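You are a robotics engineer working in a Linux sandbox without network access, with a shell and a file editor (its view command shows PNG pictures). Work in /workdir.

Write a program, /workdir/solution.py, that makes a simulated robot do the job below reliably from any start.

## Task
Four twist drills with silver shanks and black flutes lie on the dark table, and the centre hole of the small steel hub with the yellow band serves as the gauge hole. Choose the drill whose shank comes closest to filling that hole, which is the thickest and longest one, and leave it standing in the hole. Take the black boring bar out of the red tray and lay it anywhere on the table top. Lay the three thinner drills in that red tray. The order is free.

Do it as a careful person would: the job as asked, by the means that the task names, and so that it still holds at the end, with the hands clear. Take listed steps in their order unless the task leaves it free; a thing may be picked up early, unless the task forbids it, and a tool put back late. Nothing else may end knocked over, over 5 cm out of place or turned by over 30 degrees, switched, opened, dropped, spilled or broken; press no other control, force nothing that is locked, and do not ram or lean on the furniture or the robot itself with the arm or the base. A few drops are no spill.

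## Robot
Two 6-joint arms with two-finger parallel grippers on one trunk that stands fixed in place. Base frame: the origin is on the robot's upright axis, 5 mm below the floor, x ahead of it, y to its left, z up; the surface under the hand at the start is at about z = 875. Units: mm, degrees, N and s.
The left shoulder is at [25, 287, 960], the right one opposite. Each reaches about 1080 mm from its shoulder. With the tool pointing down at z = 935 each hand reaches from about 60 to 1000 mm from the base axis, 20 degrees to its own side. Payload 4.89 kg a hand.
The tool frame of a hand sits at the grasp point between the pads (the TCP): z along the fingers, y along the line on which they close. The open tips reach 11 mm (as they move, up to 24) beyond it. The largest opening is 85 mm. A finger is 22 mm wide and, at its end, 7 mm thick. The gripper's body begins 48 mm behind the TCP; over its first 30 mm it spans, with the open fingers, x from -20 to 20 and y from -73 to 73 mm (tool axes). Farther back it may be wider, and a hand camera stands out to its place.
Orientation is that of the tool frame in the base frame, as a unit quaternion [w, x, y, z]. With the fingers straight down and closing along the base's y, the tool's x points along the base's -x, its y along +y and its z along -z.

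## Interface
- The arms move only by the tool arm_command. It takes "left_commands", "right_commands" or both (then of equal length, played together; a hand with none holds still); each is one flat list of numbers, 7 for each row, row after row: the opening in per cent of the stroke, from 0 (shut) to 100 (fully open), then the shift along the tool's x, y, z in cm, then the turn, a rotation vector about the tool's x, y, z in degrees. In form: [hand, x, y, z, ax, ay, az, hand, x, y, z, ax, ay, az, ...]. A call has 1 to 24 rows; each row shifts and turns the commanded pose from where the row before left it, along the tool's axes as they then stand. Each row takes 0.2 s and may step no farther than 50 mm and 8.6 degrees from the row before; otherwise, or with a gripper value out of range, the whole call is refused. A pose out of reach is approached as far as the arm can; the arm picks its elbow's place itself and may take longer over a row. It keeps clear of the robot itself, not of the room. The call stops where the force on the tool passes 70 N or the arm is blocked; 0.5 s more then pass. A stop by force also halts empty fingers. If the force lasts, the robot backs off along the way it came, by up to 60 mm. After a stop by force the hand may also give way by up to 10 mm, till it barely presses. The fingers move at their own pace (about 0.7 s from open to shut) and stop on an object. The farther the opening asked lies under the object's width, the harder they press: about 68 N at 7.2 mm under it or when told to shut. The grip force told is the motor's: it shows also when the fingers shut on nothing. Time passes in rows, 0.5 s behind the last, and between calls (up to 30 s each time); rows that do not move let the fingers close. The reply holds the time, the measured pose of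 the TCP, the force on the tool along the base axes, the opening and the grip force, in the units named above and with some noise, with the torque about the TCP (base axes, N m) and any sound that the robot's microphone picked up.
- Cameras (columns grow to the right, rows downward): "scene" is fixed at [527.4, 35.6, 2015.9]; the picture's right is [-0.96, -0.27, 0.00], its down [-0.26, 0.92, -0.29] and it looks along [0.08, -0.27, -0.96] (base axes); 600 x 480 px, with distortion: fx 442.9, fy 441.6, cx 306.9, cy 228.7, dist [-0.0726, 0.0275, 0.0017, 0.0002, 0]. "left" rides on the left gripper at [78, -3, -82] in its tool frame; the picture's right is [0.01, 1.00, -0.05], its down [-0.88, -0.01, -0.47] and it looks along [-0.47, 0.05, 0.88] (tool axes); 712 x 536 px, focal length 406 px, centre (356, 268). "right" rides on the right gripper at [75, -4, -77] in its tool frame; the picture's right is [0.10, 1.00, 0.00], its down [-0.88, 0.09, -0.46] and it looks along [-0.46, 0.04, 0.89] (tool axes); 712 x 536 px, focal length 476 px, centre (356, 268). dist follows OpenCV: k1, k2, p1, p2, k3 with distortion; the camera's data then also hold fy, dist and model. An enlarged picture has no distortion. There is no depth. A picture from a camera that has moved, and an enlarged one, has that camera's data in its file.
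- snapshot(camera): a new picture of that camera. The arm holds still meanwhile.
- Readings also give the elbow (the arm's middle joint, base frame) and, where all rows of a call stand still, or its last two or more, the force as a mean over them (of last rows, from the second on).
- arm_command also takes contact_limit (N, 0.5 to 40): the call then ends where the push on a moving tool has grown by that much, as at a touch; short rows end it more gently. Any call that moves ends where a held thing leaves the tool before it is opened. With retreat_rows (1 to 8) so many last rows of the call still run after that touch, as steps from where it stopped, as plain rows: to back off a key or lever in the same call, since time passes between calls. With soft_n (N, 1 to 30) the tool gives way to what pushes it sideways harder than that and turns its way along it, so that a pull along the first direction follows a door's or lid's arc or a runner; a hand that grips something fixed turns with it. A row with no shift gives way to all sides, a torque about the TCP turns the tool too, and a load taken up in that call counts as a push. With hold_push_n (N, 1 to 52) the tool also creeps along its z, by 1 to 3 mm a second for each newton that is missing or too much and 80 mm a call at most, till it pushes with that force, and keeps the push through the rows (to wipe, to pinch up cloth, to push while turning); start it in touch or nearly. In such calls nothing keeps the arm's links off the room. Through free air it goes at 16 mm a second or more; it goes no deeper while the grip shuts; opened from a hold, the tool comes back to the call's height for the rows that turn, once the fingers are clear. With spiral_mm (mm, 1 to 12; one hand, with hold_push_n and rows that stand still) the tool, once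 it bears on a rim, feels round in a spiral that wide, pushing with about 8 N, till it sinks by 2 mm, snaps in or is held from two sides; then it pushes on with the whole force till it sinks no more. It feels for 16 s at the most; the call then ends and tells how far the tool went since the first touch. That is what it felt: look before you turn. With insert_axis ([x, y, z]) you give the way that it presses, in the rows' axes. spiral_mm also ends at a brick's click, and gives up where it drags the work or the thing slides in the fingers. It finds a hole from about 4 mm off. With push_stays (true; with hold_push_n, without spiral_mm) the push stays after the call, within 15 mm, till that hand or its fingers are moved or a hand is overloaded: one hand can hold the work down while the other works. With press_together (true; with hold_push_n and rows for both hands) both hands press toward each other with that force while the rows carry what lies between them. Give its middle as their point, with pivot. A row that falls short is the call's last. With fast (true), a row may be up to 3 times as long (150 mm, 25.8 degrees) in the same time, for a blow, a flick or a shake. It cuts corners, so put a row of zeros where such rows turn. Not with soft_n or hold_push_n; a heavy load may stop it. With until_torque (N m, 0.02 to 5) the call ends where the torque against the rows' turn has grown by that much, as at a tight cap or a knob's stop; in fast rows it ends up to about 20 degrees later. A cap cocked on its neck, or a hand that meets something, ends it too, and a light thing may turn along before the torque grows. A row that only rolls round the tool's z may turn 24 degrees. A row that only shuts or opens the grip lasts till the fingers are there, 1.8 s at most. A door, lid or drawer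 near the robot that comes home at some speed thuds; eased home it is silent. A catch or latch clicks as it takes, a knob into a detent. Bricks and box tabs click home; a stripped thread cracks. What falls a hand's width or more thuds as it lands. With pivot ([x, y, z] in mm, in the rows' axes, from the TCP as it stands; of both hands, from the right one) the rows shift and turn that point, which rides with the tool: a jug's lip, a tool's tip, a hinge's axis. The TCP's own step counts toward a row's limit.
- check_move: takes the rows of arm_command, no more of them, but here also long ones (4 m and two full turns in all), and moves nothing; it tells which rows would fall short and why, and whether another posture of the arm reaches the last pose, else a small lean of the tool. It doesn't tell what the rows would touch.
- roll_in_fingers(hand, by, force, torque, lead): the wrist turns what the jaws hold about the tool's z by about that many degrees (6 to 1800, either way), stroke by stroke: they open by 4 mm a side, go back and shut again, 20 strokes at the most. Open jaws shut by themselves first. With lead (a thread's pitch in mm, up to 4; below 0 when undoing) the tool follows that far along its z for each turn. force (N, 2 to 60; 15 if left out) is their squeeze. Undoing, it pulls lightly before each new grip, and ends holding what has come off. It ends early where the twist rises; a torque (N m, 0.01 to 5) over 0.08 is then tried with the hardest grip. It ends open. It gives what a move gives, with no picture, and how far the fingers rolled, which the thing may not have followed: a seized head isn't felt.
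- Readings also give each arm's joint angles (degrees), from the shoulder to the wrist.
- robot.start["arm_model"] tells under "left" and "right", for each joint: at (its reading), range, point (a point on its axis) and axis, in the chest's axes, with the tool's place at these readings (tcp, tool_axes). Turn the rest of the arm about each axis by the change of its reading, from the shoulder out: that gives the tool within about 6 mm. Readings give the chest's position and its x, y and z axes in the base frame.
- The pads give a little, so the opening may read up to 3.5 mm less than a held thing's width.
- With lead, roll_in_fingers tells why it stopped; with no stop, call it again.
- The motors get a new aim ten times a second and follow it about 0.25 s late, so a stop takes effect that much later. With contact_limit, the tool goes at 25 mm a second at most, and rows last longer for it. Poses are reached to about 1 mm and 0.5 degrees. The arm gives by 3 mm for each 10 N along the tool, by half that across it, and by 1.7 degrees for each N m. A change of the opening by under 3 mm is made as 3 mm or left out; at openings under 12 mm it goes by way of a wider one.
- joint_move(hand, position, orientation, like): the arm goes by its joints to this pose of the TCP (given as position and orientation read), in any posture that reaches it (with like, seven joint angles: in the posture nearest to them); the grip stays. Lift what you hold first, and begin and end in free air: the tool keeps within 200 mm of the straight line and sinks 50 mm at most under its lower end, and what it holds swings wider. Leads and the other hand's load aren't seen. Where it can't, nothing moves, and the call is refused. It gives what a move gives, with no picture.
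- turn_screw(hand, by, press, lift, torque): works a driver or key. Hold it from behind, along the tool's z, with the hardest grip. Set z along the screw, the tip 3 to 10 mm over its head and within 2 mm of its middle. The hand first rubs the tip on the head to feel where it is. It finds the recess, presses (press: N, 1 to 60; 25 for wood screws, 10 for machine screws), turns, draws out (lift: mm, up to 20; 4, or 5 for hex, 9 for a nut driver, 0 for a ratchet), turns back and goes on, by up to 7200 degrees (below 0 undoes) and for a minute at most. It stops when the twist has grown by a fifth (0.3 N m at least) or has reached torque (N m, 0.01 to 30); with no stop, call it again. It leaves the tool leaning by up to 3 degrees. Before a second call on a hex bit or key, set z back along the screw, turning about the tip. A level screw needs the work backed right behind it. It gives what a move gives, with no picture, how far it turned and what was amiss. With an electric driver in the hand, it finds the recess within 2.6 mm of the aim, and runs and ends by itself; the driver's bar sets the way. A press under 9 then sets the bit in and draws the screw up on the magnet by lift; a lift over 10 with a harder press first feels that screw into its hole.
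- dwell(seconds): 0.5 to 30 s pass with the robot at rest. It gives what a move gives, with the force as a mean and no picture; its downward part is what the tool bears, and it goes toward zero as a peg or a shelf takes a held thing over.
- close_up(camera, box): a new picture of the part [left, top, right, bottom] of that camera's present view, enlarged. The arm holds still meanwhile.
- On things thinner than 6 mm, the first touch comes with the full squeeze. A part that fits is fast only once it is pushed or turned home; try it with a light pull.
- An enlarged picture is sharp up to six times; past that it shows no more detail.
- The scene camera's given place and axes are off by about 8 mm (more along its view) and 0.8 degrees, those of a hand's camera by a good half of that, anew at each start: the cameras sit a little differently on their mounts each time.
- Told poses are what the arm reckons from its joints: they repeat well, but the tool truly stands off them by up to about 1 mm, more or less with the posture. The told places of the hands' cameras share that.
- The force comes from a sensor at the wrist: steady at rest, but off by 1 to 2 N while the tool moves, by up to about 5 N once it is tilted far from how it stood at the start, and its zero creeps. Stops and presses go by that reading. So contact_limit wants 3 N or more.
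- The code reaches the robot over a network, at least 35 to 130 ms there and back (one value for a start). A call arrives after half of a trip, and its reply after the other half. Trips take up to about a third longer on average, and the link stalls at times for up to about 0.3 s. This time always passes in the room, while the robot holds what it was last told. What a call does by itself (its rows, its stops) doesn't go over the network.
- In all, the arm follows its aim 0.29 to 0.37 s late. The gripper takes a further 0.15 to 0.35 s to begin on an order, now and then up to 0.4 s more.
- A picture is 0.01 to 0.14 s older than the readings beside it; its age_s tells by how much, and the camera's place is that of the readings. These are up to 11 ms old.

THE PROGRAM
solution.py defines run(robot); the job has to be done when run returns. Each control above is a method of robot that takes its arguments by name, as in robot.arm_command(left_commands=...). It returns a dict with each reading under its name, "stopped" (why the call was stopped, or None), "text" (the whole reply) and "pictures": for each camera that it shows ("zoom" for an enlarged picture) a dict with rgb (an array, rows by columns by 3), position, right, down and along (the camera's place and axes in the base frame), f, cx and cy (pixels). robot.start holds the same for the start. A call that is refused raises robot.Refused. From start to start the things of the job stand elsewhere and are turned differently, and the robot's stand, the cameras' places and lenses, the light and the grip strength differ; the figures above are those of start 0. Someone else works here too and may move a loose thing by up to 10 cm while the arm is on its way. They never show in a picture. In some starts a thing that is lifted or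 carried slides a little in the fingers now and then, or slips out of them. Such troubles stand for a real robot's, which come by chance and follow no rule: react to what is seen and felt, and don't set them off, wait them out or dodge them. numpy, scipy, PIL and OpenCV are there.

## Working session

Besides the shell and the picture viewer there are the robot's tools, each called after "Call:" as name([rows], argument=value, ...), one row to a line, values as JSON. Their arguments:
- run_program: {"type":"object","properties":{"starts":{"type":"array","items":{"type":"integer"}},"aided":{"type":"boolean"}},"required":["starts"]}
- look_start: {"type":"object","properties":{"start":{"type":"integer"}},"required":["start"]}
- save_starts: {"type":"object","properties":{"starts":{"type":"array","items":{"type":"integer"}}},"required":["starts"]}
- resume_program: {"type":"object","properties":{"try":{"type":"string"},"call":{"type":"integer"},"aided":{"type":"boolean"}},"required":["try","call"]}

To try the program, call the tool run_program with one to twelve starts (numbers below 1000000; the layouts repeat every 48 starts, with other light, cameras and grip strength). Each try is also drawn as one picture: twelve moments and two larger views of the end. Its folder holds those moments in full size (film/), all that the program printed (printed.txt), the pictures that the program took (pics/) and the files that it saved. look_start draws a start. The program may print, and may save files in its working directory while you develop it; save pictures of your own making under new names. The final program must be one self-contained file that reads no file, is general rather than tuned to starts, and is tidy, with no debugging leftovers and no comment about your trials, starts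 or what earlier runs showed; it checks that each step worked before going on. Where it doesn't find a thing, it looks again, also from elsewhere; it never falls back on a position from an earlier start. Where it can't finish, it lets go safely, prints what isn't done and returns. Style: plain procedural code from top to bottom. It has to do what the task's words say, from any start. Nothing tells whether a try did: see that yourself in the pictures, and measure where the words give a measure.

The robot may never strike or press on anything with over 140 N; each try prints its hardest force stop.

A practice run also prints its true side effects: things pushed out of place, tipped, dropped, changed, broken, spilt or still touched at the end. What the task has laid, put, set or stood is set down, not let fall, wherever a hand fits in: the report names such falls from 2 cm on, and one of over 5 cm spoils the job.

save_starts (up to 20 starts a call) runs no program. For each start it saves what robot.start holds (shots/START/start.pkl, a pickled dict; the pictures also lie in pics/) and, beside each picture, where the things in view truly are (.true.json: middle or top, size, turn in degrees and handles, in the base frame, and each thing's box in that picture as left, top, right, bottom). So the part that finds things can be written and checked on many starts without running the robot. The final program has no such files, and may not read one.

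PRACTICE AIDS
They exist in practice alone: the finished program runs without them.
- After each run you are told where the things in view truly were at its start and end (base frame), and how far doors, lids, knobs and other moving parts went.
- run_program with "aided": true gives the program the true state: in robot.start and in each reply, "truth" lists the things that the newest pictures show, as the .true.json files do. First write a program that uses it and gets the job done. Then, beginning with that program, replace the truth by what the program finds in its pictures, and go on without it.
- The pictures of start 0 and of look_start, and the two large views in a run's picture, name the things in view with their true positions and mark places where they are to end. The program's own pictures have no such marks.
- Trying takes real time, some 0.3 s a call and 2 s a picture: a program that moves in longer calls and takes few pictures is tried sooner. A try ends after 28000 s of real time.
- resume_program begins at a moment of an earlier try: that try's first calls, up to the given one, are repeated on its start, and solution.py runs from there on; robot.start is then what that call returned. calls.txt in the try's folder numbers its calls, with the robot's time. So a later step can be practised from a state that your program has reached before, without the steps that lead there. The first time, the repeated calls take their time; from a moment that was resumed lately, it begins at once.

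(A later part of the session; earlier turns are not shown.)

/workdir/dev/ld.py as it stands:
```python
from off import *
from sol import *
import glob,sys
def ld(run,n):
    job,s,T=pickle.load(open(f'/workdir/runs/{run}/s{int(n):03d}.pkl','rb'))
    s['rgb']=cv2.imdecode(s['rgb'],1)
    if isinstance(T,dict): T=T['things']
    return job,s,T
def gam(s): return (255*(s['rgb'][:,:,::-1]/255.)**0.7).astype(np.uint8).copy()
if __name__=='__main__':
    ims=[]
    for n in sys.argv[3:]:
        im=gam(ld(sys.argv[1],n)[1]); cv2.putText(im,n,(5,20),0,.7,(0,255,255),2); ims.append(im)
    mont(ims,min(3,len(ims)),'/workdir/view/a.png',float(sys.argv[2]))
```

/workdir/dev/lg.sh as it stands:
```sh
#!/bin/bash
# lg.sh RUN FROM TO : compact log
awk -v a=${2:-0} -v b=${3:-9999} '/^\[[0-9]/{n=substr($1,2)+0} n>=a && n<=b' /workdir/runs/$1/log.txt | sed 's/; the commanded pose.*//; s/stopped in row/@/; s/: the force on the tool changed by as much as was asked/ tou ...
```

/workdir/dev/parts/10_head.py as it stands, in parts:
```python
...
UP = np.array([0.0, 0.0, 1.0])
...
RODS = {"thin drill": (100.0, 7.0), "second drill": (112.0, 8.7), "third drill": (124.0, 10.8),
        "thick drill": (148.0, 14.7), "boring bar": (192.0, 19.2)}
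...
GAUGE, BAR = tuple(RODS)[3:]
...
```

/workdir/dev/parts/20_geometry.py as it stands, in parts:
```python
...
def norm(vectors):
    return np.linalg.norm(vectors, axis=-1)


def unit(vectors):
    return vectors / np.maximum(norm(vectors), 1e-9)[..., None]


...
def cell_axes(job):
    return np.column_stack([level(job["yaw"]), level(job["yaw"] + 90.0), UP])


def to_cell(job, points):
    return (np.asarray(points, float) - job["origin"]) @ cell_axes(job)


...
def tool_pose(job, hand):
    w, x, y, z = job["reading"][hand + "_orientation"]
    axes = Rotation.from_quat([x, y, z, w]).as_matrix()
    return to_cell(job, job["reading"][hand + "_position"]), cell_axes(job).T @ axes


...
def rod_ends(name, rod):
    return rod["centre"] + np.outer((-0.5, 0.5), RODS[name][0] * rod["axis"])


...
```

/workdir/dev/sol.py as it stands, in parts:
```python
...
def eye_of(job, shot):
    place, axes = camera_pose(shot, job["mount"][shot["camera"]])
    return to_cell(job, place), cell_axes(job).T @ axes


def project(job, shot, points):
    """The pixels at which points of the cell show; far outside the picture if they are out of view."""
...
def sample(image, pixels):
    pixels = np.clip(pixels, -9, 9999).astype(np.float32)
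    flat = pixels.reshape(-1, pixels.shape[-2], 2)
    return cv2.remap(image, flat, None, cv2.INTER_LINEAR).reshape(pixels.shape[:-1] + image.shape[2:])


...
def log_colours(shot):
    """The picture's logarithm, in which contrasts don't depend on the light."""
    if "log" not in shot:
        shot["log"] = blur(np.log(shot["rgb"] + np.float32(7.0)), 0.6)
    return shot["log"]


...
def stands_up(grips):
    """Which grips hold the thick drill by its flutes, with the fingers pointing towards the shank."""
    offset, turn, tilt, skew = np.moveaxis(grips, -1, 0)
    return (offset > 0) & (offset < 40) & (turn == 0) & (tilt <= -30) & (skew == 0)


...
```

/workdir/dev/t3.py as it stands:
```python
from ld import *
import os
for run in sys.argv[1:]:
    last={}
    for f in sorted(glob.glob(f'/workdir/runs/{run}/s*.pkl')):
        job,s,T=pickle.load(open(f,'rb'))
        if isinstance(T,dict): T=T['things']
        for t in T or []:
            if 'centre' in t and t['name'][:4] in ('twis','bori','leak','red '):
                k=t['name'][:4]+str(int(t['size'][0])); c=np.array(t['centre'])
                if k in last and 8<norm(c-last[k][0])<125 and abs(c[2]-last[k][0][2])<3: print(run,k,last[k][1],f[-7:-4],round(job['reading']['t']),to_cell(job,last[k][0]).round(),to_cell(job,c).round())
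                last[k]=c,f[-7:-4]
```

Call:
run_program(starts=[12,13,18,27,42,43,46,31], aided=true)

```text
start 12: the program ran to its end; ended at 485 s after 227 calls; force stops 0; side effects: none; picture: runs/013_start12/film.png
truly, at the start (base frame, mm): boring bar middle [740.0, 141.0, 969.0], turned -50.0 degrees; bay 7 table top [770.0, -296.0, 874.0], turned -138.0 degrees; twist drill middle [586.0, 131.0, 880.0], turned 32.0 degrees; red tool tray top [794.0, 82.0, 959.0], turned -48.0 degrees; twist drill middle [663.0, 113.0, 879.0], turned 77.0 degrees; twist drill middle [732.0, 69.0, 878.0], turned -141.0 degrees; twist drill middle [786.0, -50.0, 882.0], turned 134.0 degrees; hub bore top [698.0, -173.0, 884.0], turned 57.0 degrees; leak master hub middle [698.0, -173.0, 897.0], turned 34.0 degrees; job card middle [787.0, 210.0, 1424.0], turned -48.0 degrees; red tool tray middle [794.0, 82.0, 969.0], turned -48.0 degrees
truly, at the end (base frame, mm): boring bar middle [446.0, -144.0, 884.0], turned -48.0 degrees; bay 7 table top [770.0, -296.0, 874.0], turned -138.0 degrees; twist drill middle [777.0, 143.0, 965.0], turned -28.0 degrees; red tool tray top [794.0, 82.0, 959.0], turned -48.0 degrees; twist drill middle [792.0, 45.0, 964.0], turned 152.0 degrees; twist drill middle [752.0, 111.0, 963.0], turned 131.0 degrees; twist drill middle [701.0, -168.0, 958.0], turned 144.0 degrees; hub bore top [700.0, -170.0, 884.0], turned 56.0 degrees
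The left arm was stopped in row 17 (left hand): the held thing left the tool.
The second drill has slipped out of the fingers.
The second drill has slipped out of the fingers.
The job is done.
t 485 real 674 [0, 2, 0, 2, 0]

start 13: the program ran to its end; ended at 456 s after 210 calls; force stops 0; side effects: twist drill on the floor; picture: runs/013_start13/film.png
truly, at the start (base frame, mm): boring bar middle [356.0, 648.0, 967.0], turned 2.0 degrees; bay 7 table top [720.0, 405.0, 872.0], turned -86.0 degrees; twist drill middle [250.0, 513.0, 877.0], turned 96.0 degrees; red tool tray top [436.0, 654.0, 957.0], turned 4.0 degrees; twist drill middle [338.0, 494.0, 876.0], turned 51.0 degrees; twist drill middle [428.0, 572.0, 875.0], turned -102.0 degrees; twist drill middle [594.0, 405.0, 879.0], turned -120.0 degrees; hub bore top [365.0, 305.0, 882.0], turned -75.0 degrees; red tool tray middle [436.0, 654.0, 967.0], turned 4.0 degrees; leak master hub middle [365.0, 305.0, 894.0], turned -97.0 degrees; job card middle [330.0, 728.0, 1422.0], turned 4.0 degrees
truly, at the end (base frame, mm): boring bar middle [445.0, 362.0, 882.0], turned -56.0 degrees; bay 7 table top [720.0, 405.0, 872.0], turned -86.0 degrees; red tool tray top [436.0, 654.0, 957.0], turned 4.0 degrees; twist drill middle [389.0, 639.0, 961.0], turned -156.0 degrees; twist drill middle [484.0, 659.0, 960.0], turned -135.0 degrees; twist drill middle [365.0, 304.0, 956.0], turned -135.0 degrees; hub bore top [365.0, 305.0, 882.0], turned -75.0 degrees; leak master hub middle [365.0, 305.0, 894.0], turned -97.0 degrees; job card middle [330.0, 728.0, 1422.0], turned 4.0 degrees; red tool tray middle [436.0, 654.0, 967.0], turned 4.0 degrees
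Not in its place: third drill
t 456 real 597 [0, 0, 10, 0, 0]

start 18: the program ran to its end; ended at 303 s after 135 calls; force stops 0; side effects: none; picture: runs/013_start18/film.png
truly, at the start (base frame, mm): boring bar middle [722.0, 173.0, 967.0], turned -51.0 degrees; bay 7 table top [742.0, -264.0, 872.0], turned -139.0 degrees; twist drill middle [594.0, 201.0, 878.0], turned -172.0 degrees; red tool tray top [774.0, 113.0, 957.0], turned -49.0 degrees; twist drill middle [629.0, 137.0, 877.0], turned -140.0 degrees; twist drill middle [732.0, 104.0, 876.0], turned -124.0 degrees; twist drill middle [767.0, -69.0, 880.0], turned 178.0 degrees; hub bore top [497.0, 119.0, 882.0], turned 166.0 degrees; leak master hub middle [497.0, 119.0, 895.0], turned 143.0 degrees; red tool tray middle [774.0, 113.0, 967.0], turned -49.0 degrees; job card middle [770.0, 241.0, 1422.0], turned -49.0 degrees
truly, at the end (base frame, mm): boring bar middle [482.0, -176.0, 882.0], turned -49.0 degrees; bay 7 table top [742.0, -264.0, 872.0], turned -139.0 degrees; twist drill middle [688.0, 173.0, 963.0], turned 130.0 degrees; red tool tray top [774.0, 113.0, 957.0], turned -49.0 degrees; twist drill middle [751.0, 162.0, 962.0], turned 151.0 degrees; twist drill middle [783.0, 85.0, 961.0], turned 131.0 degrees; twist drill middle [498.0, 119.0, 956.0], turned -140.0 degrees; hub bore top [497.0, 119.0, 882.0], turned 166.0 degrees
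The job is done.
t 303 real 427 [1, 0, 0, 0, 0]

start 27: the program ran to its end; ended at 416 s after 194 calls; force stops 0; side effects: none; picture: runs/013_start27/film.png
truly, at the start (base frame, mm): boring bar middle [830.0, 132.0, 975.0], turned -50.0 degrees; bay 7 table top [860.0, -305.0, 880.0], turned -138.0 degrees; twist drill middle [584.0, -12.0, 885.0], turned -86.0 degrees; red tool tray top [883.0, 72.0, 965.0], turned -48.0 degrees; twist drill middle [708.0, 62.0, 885.0], turned 58.0 degrees; twist drill middle [804.0, 32.0, 884.0], turned -66.0 degrees; twist drill middle [862.0, -127.0, 887.0], turned 44.0 degrees; hub bore top [658.0, -141.0, 890.0], turned 15.0 degrees; leak master hub middle [658.0, -141.0, 902.0], turned -7.0 degrees; red tool tray middle [883.0, 72.0, 975.0], turned -48.0 degrees; job card middle [877.0, 201.0, 1430.0], turned -48.0 degrees
truly, at the end (base frame, mm): boring bar middle [693.0, -328.0, 890.0], turned -48.0 degrees; bay 7 table top [860.0, -305.0, 880.0], turned -138.0 degrees; twist drill middle [952.0, -1.0, 970.0], turned -8.0 degrees; red tool tray top [883.0, 72.0, 965.0], turned -48.0 degrees; twist drill middle [920.0, 36.0, 970.0], turned -7.0 degrees; twist drill middle [833.0, 128.0, 969.0], turned -83.0 degrees; twist drill middle [657.0, -142.0, 964.0], turned -145.0 degrees; hub bore top [659.0, -141.0, 890.0], turned 15.0 degrees
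The second drill has slipped out of the fingers.
The right arm was stopped in row 21 (right hand): the held thing left the tool.
The thick drill has slipped out of the fingers.
The job is done.
t 416 real 562 [1, 1, 0, 1, 0]

start 42: the program ran to its end; ended at 280 s after 135 calls; force stops 0; side effects: none; picture: runs/013_start42/film.png
truly, at the start (base frame, mm): boring bar middle [390.0, 602.0, 965.0], turned -1.0 degrees; bay 7 table top [738.0, 337.0, 870.0], turned -89.0 degrees; twist drill middle [291.0, 428.0, 875.0], turned -79.0 degrees; red tool tray top [470.0, 603.0, 955.0], turned 1.0 degrees; twist drill middle [375.0, 504.0, 874.0], turned -109.0 degrees; twist drill middle [452.0, 522.0, 873.0], turned -78.0 degrees; twist drill middle [567.0, 497.0, 877.0], turned -21.0 degrees; hub bore top [373.0, 250.0, 880.0], turned -19.0 degrees; leak master hub middle [373.0, 250.0, 892.0], turned -41.0 degrees; red tool tray middle [470.0, 603.0, 965.0], turned 1.0 degrees; job card middle [369.0, 683.0, 1420.0], turned 1.0 degrees
truly, at the end (base frame, mm): boring bar middle [552.0, 273.0, 880.0], turned -59.0 degrees; bay 7 table top [738.0, 337.0, 870.0], turned -89.0 degrees; twist drill middle [516.0, 609.0, 960.0], turned -144.0 degrees; red tool tray top [470.0, 603.0, 955.0], turned 1.0 degrees; twist drill middle [469.0, 606.0, 959.0], turned -139.0 degrees; twist drill middle [395.0, 605.0, 958.0], turned -139.0 degrees; twist drill middle [374.0, 252.0, 954.0], turned 49.0 degrees; hub bore top [373.0, 250.0, 880.0], turned -19.0 degrees; leak master hub middle [373.0, 250.0, 892.0], turned -41.0 degrees; job card middle [369.0, 683.0, 1420.0], turned 1.0 degrees; red tool tray middle [470.0, 603.0, 965.0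], turned 1.0 degrees
The job is done.
t 280 real 395 [1, 0, 0, 0, 0]

start 43: the program ran to its end; ended at 343 s after 144 calls; force stops 0; side effects: none; picture: runs/013_start43/film.png
truly, at the start (base frame, mm): boring bar middle [681.0, -312.0, 968.0], turned -89.0 degrees; bay 7 table top [428.0, -669.0, 874.0], turned -177.0 degrees; twist drill middle [441.0, -246.0, 879.0], turned -117.0 degrees; red tool tray top [685.0, -392.0, 958.0], turned -87.0 degrees; twist drill middle [638.0, -287.0, 878.0], turned 166.0 degrees; twist drill middle [664.0, -358.0, 877.0], turned -166.0 degrees; twist drill middle [587.0, -417.0, 881.0], turned -2.0 degrees; hub bore top [415.0, -362.0, 883.0], turned 164.0 degrees; leak master hub middle [415.0, -362.0, 896.0], turned 141.0 degrees; red tool tray middle [685.0, -392.0, 968.0], turned -87.0 degrees; carrier casting middle [599.0, -711.0, 896.0], turned -46.0 degrees
truly, at the end (base frame, mm): boring bar middle [364.0, -620.0, 883.0], turned 63.0 degrees; bay 7 table top [428.0, -669.0, 874.0], turned -177.0 degrees; twist drill middle [689.0, -442.0, 964.0], turned 53.0 degrees; red tool tray top [685.0, -392.0, 958.0], turned -87.0 degrees; twist drill middle [656.0, -344.0, 963.0], turned 93.0 degrees; twist drill middle [698.0, -344.0, 962.0], turned -108.0 degrees; twist drill middle [416.0, -360.0, 957.0], turned 35.0 degrees; hub bore top [415.0, -362.0, 883.0], turned 163.0 degrees; leak master hub middle [415.0, -362.0, 896.0], turned 141.0 degrees
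The job is done.
t 343 real 475 [0, 0, 0, 0, 2]

start 46: the program ran to its end; ended at 392 s after 189 calls; force stops 0; side effects: none; picture: runs/013_start46/film.png
truly, at the start (base frame, mm): boring bar middle [696.0, 254.0, 971.0], turned -44.0 degrees; bay 7 table top [772.0, -177.0, 876.0], turned -132.0 degrees; twist drill middle [449.0, 128.0, 881.0], turned -123.0 degrees; red tool tray top [755.0, 201.0, 961.0], turned -42.0 degrees; twist drill middle [620.0, 128.0, 880.0], turned 152.0 degrees; twist drill middle [691.0, 163.0, 879.0], turned -37.0 degrees; twist drill middle [645.0, 20.0, 883.0], turned -147.0 degrees; hub bore top [477.0, -4.0, 886.0], turned 178.0 degrees; leak master hub middle [477.0, -4.0, 898.0], turned 156.0 degrees; red tool tray middle [755.0, 201.0, 971.0], turned -42.0 degrees; job card middle [735.0, 328.0, 1426.0], turned -42.0 degrees; carrier casting middle [867.0, -209.0, 895.0], turned -13.0 degrees
truly, at the end (base frame, mm): boring bar middle [599.0, -209.0, 886.0], turned -42.0 degrees; bay 7 table top [772.0, -177.0, 876.0], turned -132.0 degrees; twist drill middle [661.0, 286.0, 966.0], turned -2.0 degrees; red tool tray top [755.0, 201.0, 961.0], turned -42.0 degrees; twist drill middle [698.0, 253.0, 965.0], turned 178.0 degrees; twist drill middle [764.0, 180.0, 964.0], turned -43.0 degrees; twist drill middle [476.0, -4.0, 960.0], turned -149.0 degrees; hub bore top [477.0, -4.0, 886.0], turned 178.0 degrees
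truly, parts that move: mill 6 main switch turns from 0 (shut) to 90 (open) degrees: 90 at the start, 90 to 90 on the way, 90 at the end
The third drill has slipped out of the fingers.
The left arm was stopped in row 10 (left hand): the held thing left the tool.
The third drill has slipped out of the fingers.
The job is done.
t 392 real 532 [1, 0, 2, 0, 0]

start 31: the program ran to its end; ended at 394 s after 191 calls; force stops 0; side effects: none; picture: runs/013_start31/film.png
truly, at the start (base frame, mm): boring bar middle [725.0, 146.0, 974.0], turned -52.0 degrees; bay 7 table top [737.0, -292.0, 880.0], turned -140.0 degrees; twist drill middle [453.0, -26.0, 885.0], turned -130.0 degrees; red tool tray top [776.0, 84.0, 964.0], turned -50.0 degrees; twist drill middle [680.0, 64.0, 884.0], turned -55.0 degrees; twist drill middle [591.0, -127.0, 883.0], turned 97.0 degrees; twist drill middle [516.0, -250.0, 887.0], turned 146.0 degrees; hub bore top [423.0, -135.0, 889.0], turned 171.0 degrees; leak master hub middle [423.0, -135.0, 902.0], turned 149.0 degrees; carrier casting middle [680.0, -370.0, 900.0], turned -1.0 degrees; red tool tray middle [776.0, 84.0, 974.0], turned -50.0 degrees; job card middle [774.0, 213.0, 1429.0], turned -50.0 degrees
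truly, at the end (base frame, mm): boring bar middle [866.0, -231.0, 889.0], turned -50.0 degrees; bay 7 table top [737.0, -292.0, 880.0], turned -140.0 degrees; twist drill middle [842.0, 7.0, 970.0], turned 89.0 degrees; red tool tray top [776.0, 84.0, 964.0], turned -50.0 degrees; twist drill middle [803.0, 66.0, 969.0], turned -69.0 degrees; twist drill middle [726.0, 104.0, 968.0], turned 129.0 degrees; twist drill middle [422.0, -135.0, 963.0], turned -120.0 degrees; hub bore top [423.0, -135.0, 889.0], turned 171.0 degrees; leak master hub middle [423.0, -135.0, 902.0], turned 149.0 degrees
The boring bar has slipped out of the fingers.
The right arm was stopped in row 5 (right hand): the held thing left the tool.
The thin drill has slipped out of the fingers.
The thin drill has slipped out of the fingers.
The job is done.
t 394 real 534 [2, 0, 0, 0, 1]
```

```bash
cd /workdir/dev && cat > ev.sh <<'EOF'
#!/bin/bash
# events only
W=${W:-170} ./lg.sh $1 $2 $3 | grep -E "plan|width|left the tool|blocked|INHAND|home|check" | sed 's/ drill//; s/boring //; s/shot [a-z]* .*INHAND/INHAND/; s/ h[0-9.]* .*//' 
EOF
chmod +x ev.sh; W=200 ./lg.sh 013_start13 | grep -A32 "plan third" | head -50
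```

```text
[75] 169.6 plan third drill ('left', ([-53., 0., 15., 50.]), True)
[76] 174.5 left 18 [-181.44 -187.39 85.83] F [0.0, 0.9, 1.4] w 61.6 
[77] 174.5 shot left
[78] 176.6 left 6 {'cl': 8.0} [-188.28 -182.36 57.33] F [-0.6, 0.4, 1.3] w 61.6 
[79] 178.7 left 7 {'cl': 8.0} [-192.88 -178.2 24.73] F [0.0, 0.9, 0.9] w 61.6 
[80] 180.8 left 12 {'cl': 5.0} [-193.07 -178.09 20.33] F [-0.7, 0.9, 1.2] w 61.6 @ 7 touch
[80] 180.8 touch -0.42
[81] 181.7 left 1 [-194.07 -178.11 27.03] F [-0.4, 0.9, 0.6] w 61.6 
[82] 183.7 left 2 [-192.74 -179.01 33.73] F [-1.1, -3.7, 19.4] w 0.0 
[82] 183.7 width third drill [-53. 0. 15. 50.] 0.0
[83] 186.0 left 2 [-192.91 -178.6 33.23] F [-0.5, 0.9, 0.4] w 62.3 ['heard: thud, thud']
[84] 187.9 left 6 [-183.7 -186.82 79.63] F [-0.6, 1.3, 0.5] w 62.3 
[85] 192.3 left 18 [-100.6 -313.15 250.73] F [-0.3, -0.5, 0.6] w 62.3 
[86] 193.8 left 2 [-100.59 -313.05 250.73] F [-0.1, -0.5, 0.5] w 85.1 
[87] 193.8 shot left twis124[-314. 201. -865.]y-94t60
[88] 196.5 left 9 [ -55. -249.91 205.13] F [0.3, -0.5, 0.7] w 85.1 
[89] 196.5 shot left
[90] 200.6 left 16 [-123.46 -260.07 189.43] F [0.2, 1.9, 0.5] w 85.1 
[91] 200.6 shot left
[92] 203.9 left 12 [-50.15 -52.11 271.93] F [0.5, -0.1, 0.4] w 85.1 
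[93] 203.9 shot left
[94] 206.8 left 10 [ 32.4 -242.69 190.33] F [0.6, 1.5, 0.3] w 85.1 
[95] 206.8 shot left
[96] 210.2 left 13 [ 140.79 -343.56 249.53] F [0.2, -0.6, 0.4] w 85.1 
[97] 210.2 shot left
[97] 210.2 check thick drill [ 140.3 -260.4 7.4]h-124s0.84 [ 139.5 -259.9 7.4]h-122s0.93
[97] 210.2 check boring bar [ -14.5 -290.9 9.6]h121s0.68 [ -14.9 -292.2 9.6]h120s0.57
[97] 210.2 check thin drill [49.2 1.3 88.5]h-139s0.70 [50. 2. 88.5]h-139s0.71
[97] 210.2 check second drill [-48.5 -10.3 89.4]h-158s0.62 [-50. -12. 89.4]h-159s0.71
[97] 210.2 seek ('third drill',) 0.0 [[0.19]
 [0.15]]
[97] 210.2 seek ('third drill',) 85.0 [[0.2 ]
 [0.16]]
```

```bash
cd /workdir/dev && for r in 12 13 18 27 42 43 46 31; do echo "== $r"; W=170 ./lg.sh 013_start$r | grep -B1 -E "width" | grep -v '^--' | sed 's/.* F \[/F[/; s/ drill//; s/ w .*//' | paste - - | sed 's/\] [0-9.]* width/]/'; W=150 ./lg.sh 013_start$r | grep -E "left the tool|blocked" | cut -c1-60;  done
```

```text
== 12
F[-1.3, 1.1, 1.0]	[33] boring bar [ 11.52 180. 15. 12. ] 19.6
F[-1.1, 2.2, -0.8]	[49] thin [ 38. 0. -15. 0.] 8.4
F[0.4, 2.2, -2.4]	[67] second [-24.64 0. 30. 0. ] 10.4
F[-0.4, 0.7, -0.3]	[92] second [-24.64 0. 15. 0. ] 10.4
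F[-0.1, 0.3, 0.2]	[115] second [-24.64 0. -15. 0. ] 10.4
F[-1.3, 4.0, -2.1]	[134] third [-27.28 0. 30. 0. ] 12.4
F[-0.8, 2.0, 8.0]	[152] thick [ 12. 180. 40. 50.] 17.6
F[0.2, 2.3, -1.5]	[179] thick [ 30. 0. -50. 0.] 16.8
F[0.7, 2.4, -1.4]	[209] thick [ 12. 0. -50. 0.] 16.8
[70] 155.9 left 17 [ 4.25 -213.64 166.02] F [-1.2, 2.6, -1.6
[94] 203.2 right 6 [ -74.11 -215.65 86.12] F [-0.5, 0.7, -1.
== 13
F[0.4, -0.5, -0.1]	[33] boring bar [ 11.52 0. -15. 12. ] 19.8
F[-0.2, 1.4, 0.5]	[49] thin [ 5. 180. 30. 0.] 8.4
F[-0.8, -0.6, 1.0]	[65] second [-24.64 0. -15. 0. ] 10.3
F[-1.1, -3.7, 19.4]	[82] third [-53. 0. 15. 50.] 0.0
F[0.7, 0.9, 0.9]	[194] thick [ 12. 0. -50. 0.] 16.7
== 18
F[-0.1, -0.8, 2.0]	[33] boring bar [ 11.52 180. 15. 12. ] 18.9
F[2.7, 0.1, -0.1]	[65] thin [ 38. 0. -60. 0.] 8.4
F[0.7, -0.3, 0.4]	[85] second [ 5.6 180. 30. 0. ] 10.5
F[-0.1, -0.5, -0.1]	[102] third [ 29.76 180. 15. 0. ] 12.8
F[0.0, -0.6, 1.2]	[119] thick [ 12. 0. -50. 0.] 16.8
== 27
F[-1.2, 0.2, 3.1]	[33] boring bar [ 11.52 180. 30. 12. ] 19.6
F[-0.4, 0.0, 1.4]	[51] thin [ 5. 0. -50. -25.] 8.1
F[-0.3, 0.6, 0.2]	[80] second [-24.64 0. 30. 0. ] 10.4
F[0.0, 0.4, -0.3]	[104] second [-24.64 180. -30. 0. ] 10.4
F[0.2, -0.1, 0.0]	[122] third [-27.28 180. -30. 0. ] 12.3
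F[-0.8, 0.6, 0.0]	[139] thick [12. 0. 15. 0.] 16.8
F[0.1, 0.2, 0.8]	[155] thick [ 12. 0. -30. 0.] 16.8
F[0.1, -2.2, -0.2]	[178] thick [ 12. 0. -30. 0.] 16.8
[82] 180.0 right 6 [ -95.95 -186.18 80.22] F [-0.8, 0.6, -0.
[158] 342.6 right 21 [ -26.45 -258.44 127.32] F [0.6, 0.0, 0
== 42
F[0.6, 0.4, -1.1]	[33] boring bar [ 11.52 0. -15. 12. ] 19.9
F[-1.0, 0.8, 1.2]	[49] thin [ 5. 180. 30. 0.] 0.0
F[0.0, 0.8, 0.4]	[71] thin [-22. 180. 15. 0.] 8.4
F[0.1, 0.5, -0.3]	[87] second [ 26.88 180. 15. 0. ] 10.3
F[-0.5, 1.3, 6.5]	[103] third [-27.28 180. 30. 12. ] 12.0
F[-3.4, 0.4, 1.6]	[119] thick [ 30. 0. -40. 0.] 16.8
== 43
F[-0.7, 0.7, 1.0]	[40] boring bar [ 11.52 180. -15. -12. ] 19.1
F[-1.7, 0.6, -1.0]	[58] thin [ 38. 0. -50. 0.] 8.6
F[-1.7, 0.4, -0.4]	[77] second [ 44. 0. -40. 0.] 10.5
F[-0.7, -0.7, 0.3]	[94] third [-27.28 180. -15. 0. ] 12.5
F[-1.3, 0.5, -0.4]	[111] thick [ 12. 180. -30. 0.] 16.8
F[-1.3, -0.7, 1.9]	[128] thick [ 12. 0. -30. 0.] 16.8
== 46
F[0.6, 0.4, 0.3]	[33] boring bar [ 11.52 180. 15. 12. ] 20.0
F[-0.8, 1.0, 13.9]	[51] thin [ 5. 180. -50. 50.] 0.0
F[-1.4, 2.0, 4.5]	[74] thin [-22. 0. 40. 25.] 7.6
F[-0.5, 0.9, 0.6]	[91] second [-24.64 180. 30. 0. ] 10.4
F[-0.2, 0.4, 0.7]	[108] third [-27.28 0. 0. 0. ] 12.5
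F[-1.0, 0.8, 1.0]	[131] third [-27.28 180. 15. 0. ] 12.7
F[0.2, -0.1, 0.3]	[155] third [-27.28 0. 0. 0. ] 12.5
F[-1.8, 2.0, 2.5]	[173] thick [ 12. 0. -50. 0.] 16.8
[110] 231.3 left 6 [-183.82 -235.29 86.7 ] F [0.0, 0.1, 0.2]
[134] 276.9 left 21 [-121.68 -148.89 144.3 ] F [-0.5, 0.9, 0
== 31
F[0.4, -1.3, 3.3]	[33] boring bar [ 11.52 180. -30. -12. ] 19.6
F[-0.2, -0.6, 0.6]	[61] boring bar [ 11.52 180. 0. 0. ] 20.0
F[-0.2, -0.2, 1.3]	[77] thin [-22. 180. 0. 0.] 8.4
F[-1.8, 0.0, 0.3]	[100] thin [-22. 0. -15. 0.] 8.4
F[0.0, -0.1, 0.2]	[123] thin [-22. 0. 0. 0.] 8.4
F[0.9, 0.1, 6.4]	[140] second [-24.64 0. -40. -50. ] 11.2
F[-1.5, -0.6, -0.9]	[157] third [-27.28 180. -15. 0. ] 12.3
F[-1.1, 3.0, 1.6]	[175] thick [ 12. 0. -40. 0.] 16.7
[39] 95.6 right 11 {'cl': 8.0} [ 250.69 -130.79 59.42] F [-0
[80] 172.7 right 15 [ 62.78 -206.92 115.22] F [0.3, -1.0, 0.
[102] 211.0 right 6 [ 50.97 -274.78 87.02] F [-0.9, 0.1, -0.
```

```bash
cd /workdir/dev && python3 t3.py 013_start{12,13,18,27,42,43,46,31}; for r in 12 13 18 27 42 43 46 31; do echo "== $r" $(W=400 ./lg.sh 013_start$r | grep -oE "^\[[0-9]+\]|t[0-9]+ INHAND\[[^]]*\]|home.*" | grep -B1 -E "INHAND|home" | grep -v '^--' | sed 's/ INHAND//; s/\([0-9]\.[0-9]\)[0-9]*/\1/g'); done
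```

```text
013_start12 twis112 062 073 161 [-111.  -77.    5.] [ -61. -181.    5.]
013_start12 twis112 087 098 209 [ -61. -181.    5.] [ -92. -187.    5.]
013_start12 twis148 161 166 340 [  33. -125.   57.] [  34. -167.   56.]
013_start18 twis100 042 044 102 [-21. -38.   3.] [-78.   7.   3.]
013_start27 twis112 075 086 187 [-111. -137.    3.] [ -83. -159.    3.]
013_start27 twis148 150 161 348 [  35. -173.    5.] [ -51. -252.    5.]
013_start42 twis100 044 054 123 [-20. -82.   3.] [ -40. -154.    3.]
013_start46 twis124 103 114 239 [-180. -259.    6.] [-181. -249.    6.]
== 12 [37] t0[-4.3 0.1 0.2] [55] t1[-0.1 0.2 -0. ] [120] t1[1.7 0.2 0.3] [139] t0[-6.8 -1.9 -0.2] [156] t38[ 1.2 0.2 -11.5] [161] t30[ 3. 5.3 -0.2] [166] t30[ 4.8 2.9 -0.6] [184] t115[24.8 -0.2 -0.4] [186] t141[22.3 -0.2 10.7] [191] t140[21.2 -0.3 10.5] [191] home 2.3 0.1 [196] t43[ -4.4 0.3 -15.6] [214] t47[ 1.3 -0.5 1.2] [216] t90[ 0.2 -0.8 0.8] [219] t90[ 0.2 -0.5 0.7] [221] t89[ 2.4 -0.4 5.2] [223] t90[ 2.7 -0.6 5.6] [223] home 2.5 1.4
== 13 [37] t0[ 0.6 -1.4 -0.5] [53] t0[-2.7 -1.3 -0.5] [70] t1[ 1.4 0.5 -0.2] [199] t62[0. 0.7 1.4] [201] t90[ 0.1 -0.5 1.1] [206] t90[-0.8 0.2 1.2] [206] home 2.4 2.3
== 18 [37] t0[-1. -0.2 -0.2] [72] t0[ 0.7 0.7 -0.5] [90] t0[-2.8 -0.7 -0.1] [106] t1[-2.4 -0.3 -0.2] [124] t43[-0.6 0.3 0.8] [126] t90[-0.4 -0.3 0.1] [131] t91[ 0.7 -0.3 0.3] [131] home 1.5 2.2
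== 27 [37] t0[ 3.4 0.5 -0.8] [55] t22[-0.6 -0.1 -0.6] [110] t59[0.3 1. 0.8] [126] t0[-0.6 -0.3 0.3] [143] t0[ 4.8 -2.7 -0.4] [182] t64[ 0.3 -0.6 -0.7] [185] t92[1.2 0.8 0.2] [188] t91[1.1 0.7 0.3] [190] t90[ 0.2 0.2 -0.3] [190] home 1.9 2.1
== 42 [37] t1[ 1.4 -2.2 0.8] [75] t0[-0.8 -0.2 -0. ] [91] t1[-1.5 -0.4 -0.6] [107] t18[-4.5 0.4 0.3] [124] t32[-1.8 -0.7 2. ] [126] t90[ 0.7 -0.3 3.3] [131] t90[0.7 0.3 3.4] [131] home 2.1 1.6
== 43 [45] t1[ 1.9 -0.6 1.3] [63] t0[ 1.4 -0.4 0.5] [82] t1[0.3 0.6 1.5] [99] t1[-0. 0.1 0.5] [115] t0[ 3.4 -1.8 0.5] [133] t40[-0.6 0.9 -0.6] [135] t90[ 0. 0.9 -1.6] [138] t90[ 0.3 0.9 -0.9] [140] t90[ 0.8 1.1 -0.9] [140] home 1.5 2.2
== 46 [37] t1[-8.6 0.2 -4.5] [79] t27[-5.2 0.3 0.2] [95] t0[-2.8 -1.7 0.9] [160] t121[-2.4 -1.9 -0.2] [178] t45[0.3 1.4 1. ] [180] t90[0.2 0.3 1.6] [185] t90[ 0.5 -0.3 1.7] [185] home 2.4 2.0
== 31 [38] t2[ 4.6 -0. -4.5] [65] t1[0.2 0.5 0.5] [127] t60[ 1.3 -0.1 0.4] [144] t1[5. 7.7 0.4] [162] t0[ 0.8 -0.4 -0.3] [180] t55[-0.3 0.3 -1.2] [182] t91[ 0.3 0.6 -0.8] [185] t91[-0.3 0.5 -1. ] [187] t91[-0.5 0.5 -0.3] [187] home 2.1 2.0
```

```bash
cd /workdir/dev && for r in 011_start{2,3,4,5} 013_start{12,13,18,27,42,43,46,31}; do echo "$r" $(W=400 ./lg.sh $r | grep -oE "INHAND\[[^]]*\] h[0-9]*" | sed 's/.* h//'); done; W=180 ./lg.sh 013_start12 144 200 | grep -E "shot|check|plan|lay|touch -?[0-9]|hub" | sed 's/twis1[012][^ ]*\[[^]]*\][^ ]*//g' | cut -c1-130; python3 ld.py 013_start12 0.62 146 156 166 173 186 191
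```

```text
011_start2 21 8 9 11 15 148 148
011_start3 20 9 11 8 148 15 148 148 148
011_start4 20 8 9 12 148 16 148 148
011_start5 20 8 11 37 18 149 148 148
013_start12 20 8 10 12 92 21 22 140 105 107 96 117 148 148 148 148
013_start13 21 8 11 137 148 148
013_start18 20 7 10 11 112 149 148
013_start27 20 11 13 12 14 107 148 149 148
013_start42 21 8 10 15 90 148 148
013_start43 19 8 10 12 15 106 148 149 149
013_start46 25 11 9 17 114 148 148
013_start31 27 22 11 9 12 130 148 149 149
[144] 297.8 shot left 
[144] 297.8 check third drill [-52.2 30.3 90.4]h21s0.71 [-50. 30. 90.4]h20s0.00
[144] 297.8 plan thick drill ('right', ([ 12., 180., 40., 50.]), False)
[147] 308.1 shot right
[147] 308.1 check thick drill [ 94.2 -95. 7.4]h-178s0.94 [ 94.1 -94. 7.4]h-177s0.88
[150] 314.6 touch 0.19
[154] 319.9 lay thick drill [ 30. -130. 0. 240.]
[156] 322.0 shot right twis148[ 31. -130. 45.]y-121t38 INHAND[ 1.2 0.2 -11.5] h92.0
[157] 325.1 touch 9.4
[159] 328.9 lay thick drill [ 30. -130. 0. 240.]
[161] 330.6 shot right twis148[ 33. -125. 57.]y-119t30 INHAND[ 3. 5.3 -0.2] h21.0
[162] 333.8 touch 7.3
[164] 337.3 lay thick drill [ 30. -170. 0. 210.]
[166] 339.8 shot right twis148[ 34. -167. 56.]y-150t30 INHAND[ 4.8 2.9 -0.6] h22.0
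[167] 343.0 touch 7.2
[171] 347.9 shot right twis148[ 33. -162. 8.]y-150t0
[171] 347.9 check thick drill [ 38.8 -159.2 7.4]h-150s0.82 [ 30. -170. 7.4]h-150s0.00
[171] 347.9 plan thick drill ('right', ([ 30., 0., -50., 0.]), True)
[174] 358.9 shot right
[174] 358.9 check thick drill [ 33.9 -160.8 7.4]h-150s0.89 [ 38.8 -159.2 7.4]h-150s0.82
[177] 365.2 touch -0.03
[184] 380.7 shot right twis148[ 57. -344. 151.]y-180t115 INHAND[24.8 -0.2 -0.4] h140.0
[184] 380.7 hub [ 125.5 -242. 0. ] 0.0 [ 30. 0. -50. 0.]
[186] 383.3 shot right twis148[ 148. -242. 166.]y-180t141 INHAND[22.3 -0.2 10.7] h105.0
[191] 393.7 shot right twis148[ 147. -242. 87.]y179t140 INHAND[21.2 -0.3 10.5] h107.0
[192] 396.0 lay thick drill [ -60. -250. 0. 180.]
[196] 411.4 shot right twis148[ -64. -251. 46.]y-180t43 INHAND[ -4.4 0.3 -15.6] h96.0
[198] 415.9 touch 3.06Traceback (most recent call last):
  File "/workdir/dev/ld.py", line 13, in <module>
    im=gam(ld(sys.argv[1],n)[1]); cv2.putText(im,n,(5,20),0,.7,(0,255,255),2); ims.append(im)
           ~~^^^^^^^^^^^^^^^
  File "/workdir/dev/ld.py", line 5, in ld
    job,s,T=pickle.load(open(f'/workdir/runs/{run}/s{int(n):03d}.pkl','rb'))
                        ~~~~^^^^^^^^^^^^^^^^^^^^^^^^^^^^^^^^^^^^^^^^^^^^^^^
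FileNotFoundError: [Errno 2] No such file or directory: '/workdir/runs/013_start12/s146.pkl'
```

```bash
cd /workdir/dev && W=150 ./lg.sh 013_start43 25 41 | grep -E "plan|check|touch -?[0-9]"; W=150 ./lg.sh 013_start27 52 73 | grep -E "plan|check thin|touch -?[0-9]|seek|twis100"; cat > t8.py <<'EOF'
from ld import *
def shank_seen(job,hand,shot):
    load=job['load'][hand]; tcp,axes=tool_pose(job,hand)
    axis=axes@load['axis']; end=tcp+axes@rod_ends(GAUGE,load)[0]
    front=unit(np.cross(np.cross(axis,eye_of(job,shot)[0]-end),axis))
    along=np.arange(80.,-25.,-0.5)
    pts=end+7*front+along[:,None,None]*axis+np.arange(-5,5.1,.5)[:,None]*axes[:,1]
    strip=sample(log_colours(shot),project(job,shot,pts)).mean(axis=2)
    m=strip.mean(axis=1)
    j=6+np.argmax([m[k+2:k+40].mean()-m[k-6:k-1].mean() for k in range(6,100)])
    ch=np.abs(strip[3:]-strip[:-3]).mean(axis=1)
    e=j+12+np.argmax(np.append(ch[j+12:],1)>0.1)
    pts=end+7*front+along[:,None,None]*axis+np.arange(-16,16.1,.5)[:,None]*axes[:,1]
    im=sample(gam(shot),project(job,shot,pts)); im[j,:8]=(0,255,0); im[min(e+2,len(im)-1),:8]=(0,0,255)
    return along[j],along[min(e+2,len(m)-1)],ch[j+12:max(e-3,j+13)].max().round(2),ch[e-1:e+8].max().round(2),im
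ims=[]
for run in sorted(glob.glob('/workdir/runs/01[13]_*')):
    run=run.split('/')[-1]; o=[]
    for f in sorted(glob.glob(f'/workdir/runs/{run}/s*.pkl'))[20:]:
        job,s,T=ld(run,f[-7:-4]); h=s['camera']; L=job['load'][h]
        if L and L['name']==GAUGE and stands_up(L['grip']):
            tcp,axes=tool_pose(job,h)
            if (tcp+axes@rod_ends(GAUGE,L)[0])[2]>60 and (axes@L['axis'])[2]>.95:
                *r,im=shank_seen(job,h,s); ims.append(im); o.append(f"{f[-7:-4]}:{r[0]}/{r[1]}/L{r[0]-r[1]}/{r[2]:.2f}/{r[3]:.2f}")
    print(run,*o)
cv2.imwrite('/workdir/view/a.png',np.hstack(ims))
EOF
python3 t8.py
```

```text
[26] 51.4 plan boring bar ('right', ([ 11.52, 0. , 30. , -12. ]), True)
[30] 84.8 check boring bar [-66.2 -0.6 94.6]h177s0.53 [-83. 5. 94.6]h178s0.65
[30] 84.8 plan boring bar ('right', ([ 11.52, 180. , -15. , 0. ]), True)
[33] 94.4 check boring bar [-81.1 1.2 94.6]h179s0.81 [-66.2 -0.6 94.6]h177s0.53
[33] 94.4 plan boring bar ('right', ([ 11.52, 180. , -15. , -12. ]), True)
[35] 98.9 check boring bar [-81.1 0.2 94.6]h178s0.81 [-81.1 1.2 94.6]h179s0.81
[38] 106.4 touch -2.76
[55] 128.7 shot right twis100[-76. 2. 141.]y-35t22 INHAND[-0.6 -0.1 -0.6] h11.0
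[57] 134.1 touch 0.57
[60] 137.5 shot right twis100[-76. -0. 87.]y-35t0
[60] 137.5 check thin drill [-78.2 -1.8 88.5]h-31s0.41 [-75. 2. 88.5]h-40s0.00
[73] 159.9 seek ('thin drill',) 0.0 [[0.17]
[73] 159.9 seek ('thin drill',) 85.0 [[0.66]
[73] 159.9 plan second drill ('right', ([-24.64, 0. , 30. , 0. ]), True)
011_start2 122:61.5/5.0/L56.5/0.04/0.92
011_start3 158:59.5/2.5/L57.0/0.04/0.95 195:61.5/3.0/L58.5/0.05/0.40
011_start4 118:59.5/2.5/L57.0/0.04/0.34 154:60.0/2.0/L58.0/0.04/0.27
011_start5 165:61.0/4.5/L56.5/0.03/0.26
013_start12 186:30.5/23.5/L7.0/0.16/0.18 216:60.5/2.5/L58.0/0.04/0.44
013_start13 201:62.0/2.5/L59.5/0.03/0.10
013_start18 126:61.0/3.5/L57.5/0.03/0.67
013_start27 185:73.5/66.5/L7.0/0.22/0.37
013_start31 182:60.0/4.0/L56.0/0.04/0.55
013_start42 126:63.5/6.0/L57.5/0.06/0.72
013_start43 135:58.5/1.0/L57.5/0.04/0.31
013_start46 180:61.0/4.0/L57.0/0.05/0.80
```

View /workdir/view/a.png

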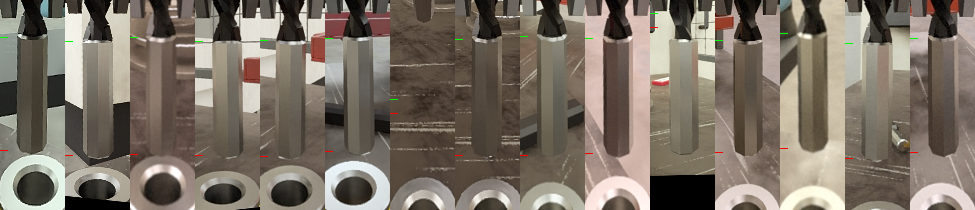

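```bash
cd /workdir/dev && cat > t9.py <<'EOF'
from ld import *
for run in sorted(glob.glob('/workdir/runs/01[13]_*')):
    run=run.split('/')[-1]; prev=None
    for f in sorted(glob.glob(f'/workdir/runs/{run}/s*.pkl'))[12:]:
        job,s,T=pickle.load(open(f,'rb')); h=s['camera']; L=job['load'][h]
        if isinstance(T,dict): T=T['things']
        tcp,axes=tool_pose(job,h); r=job['reading']
        if prev and L is None and norm(prev[0]-tcp)<8:
            F=(prev[2]-r[h+'_ft_force'])@cell_axes(job); M=(prev[3]-r[h+'_wrist_torque'])@cell_axes(job); a=axes@prev[1]['axis']
            W=2.1 if prev[1]['name']==GAUGE else -F[2]
            arm=M@np.cross(a,-UP)/W
            print(run,prev[1]['name'],F[2].round(1),M.round(2),round(arm-(prev[4]-tcp)@a))
        prev=None
        if L and L['name'] in (GAUGE,BAR):
            c=[to_cell(job,t['centre']) for t in T if 'centre' in t and abs(t['size'][0]-RODS[L['name']][0])<9 and t['name'][0] in 'bt']
            if c: prev=tcp,L,np.array(r[h+'_ft_force']),np.array(r[h+'_wrist_torque']),c[0]
EOF
python3 t9.py | sort -k2,2 | cut -c5- | tail -12
```

```text
start27 boring bar -4.9 [-0.1  -0.01 -0.02] 22
start31 boring bar -4.4 [ 0.06 -0.07  0.02] 12
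start42 boring bar -4.5 [ 0.06  0.05 -0.03] 19
start43 boring bar -3.8 [-0.04  0.08  0.01] 4
start46 boring bar -4.9 [-0.01  0.04  0.  ] 10
start2 thick drill -1.0 [-0.02  0.18 -0.04] 5
start3 thick drill -2.0 [-0.03  0.09  0.02] 20
start4 thick drill -1.1 [-0.1   0.05  0.06] 16
start12 thick drill -1.6 [-0.08  0.1  -0.02] 26
start12 thick drill 0.0 [-0.01  0.13  0.02] 37
start27 thick drill -1.3 [-0.01 -0.01  0.01] 14
start43 thick drill -1.8 [-0.17  0.02  0.08] 10
```

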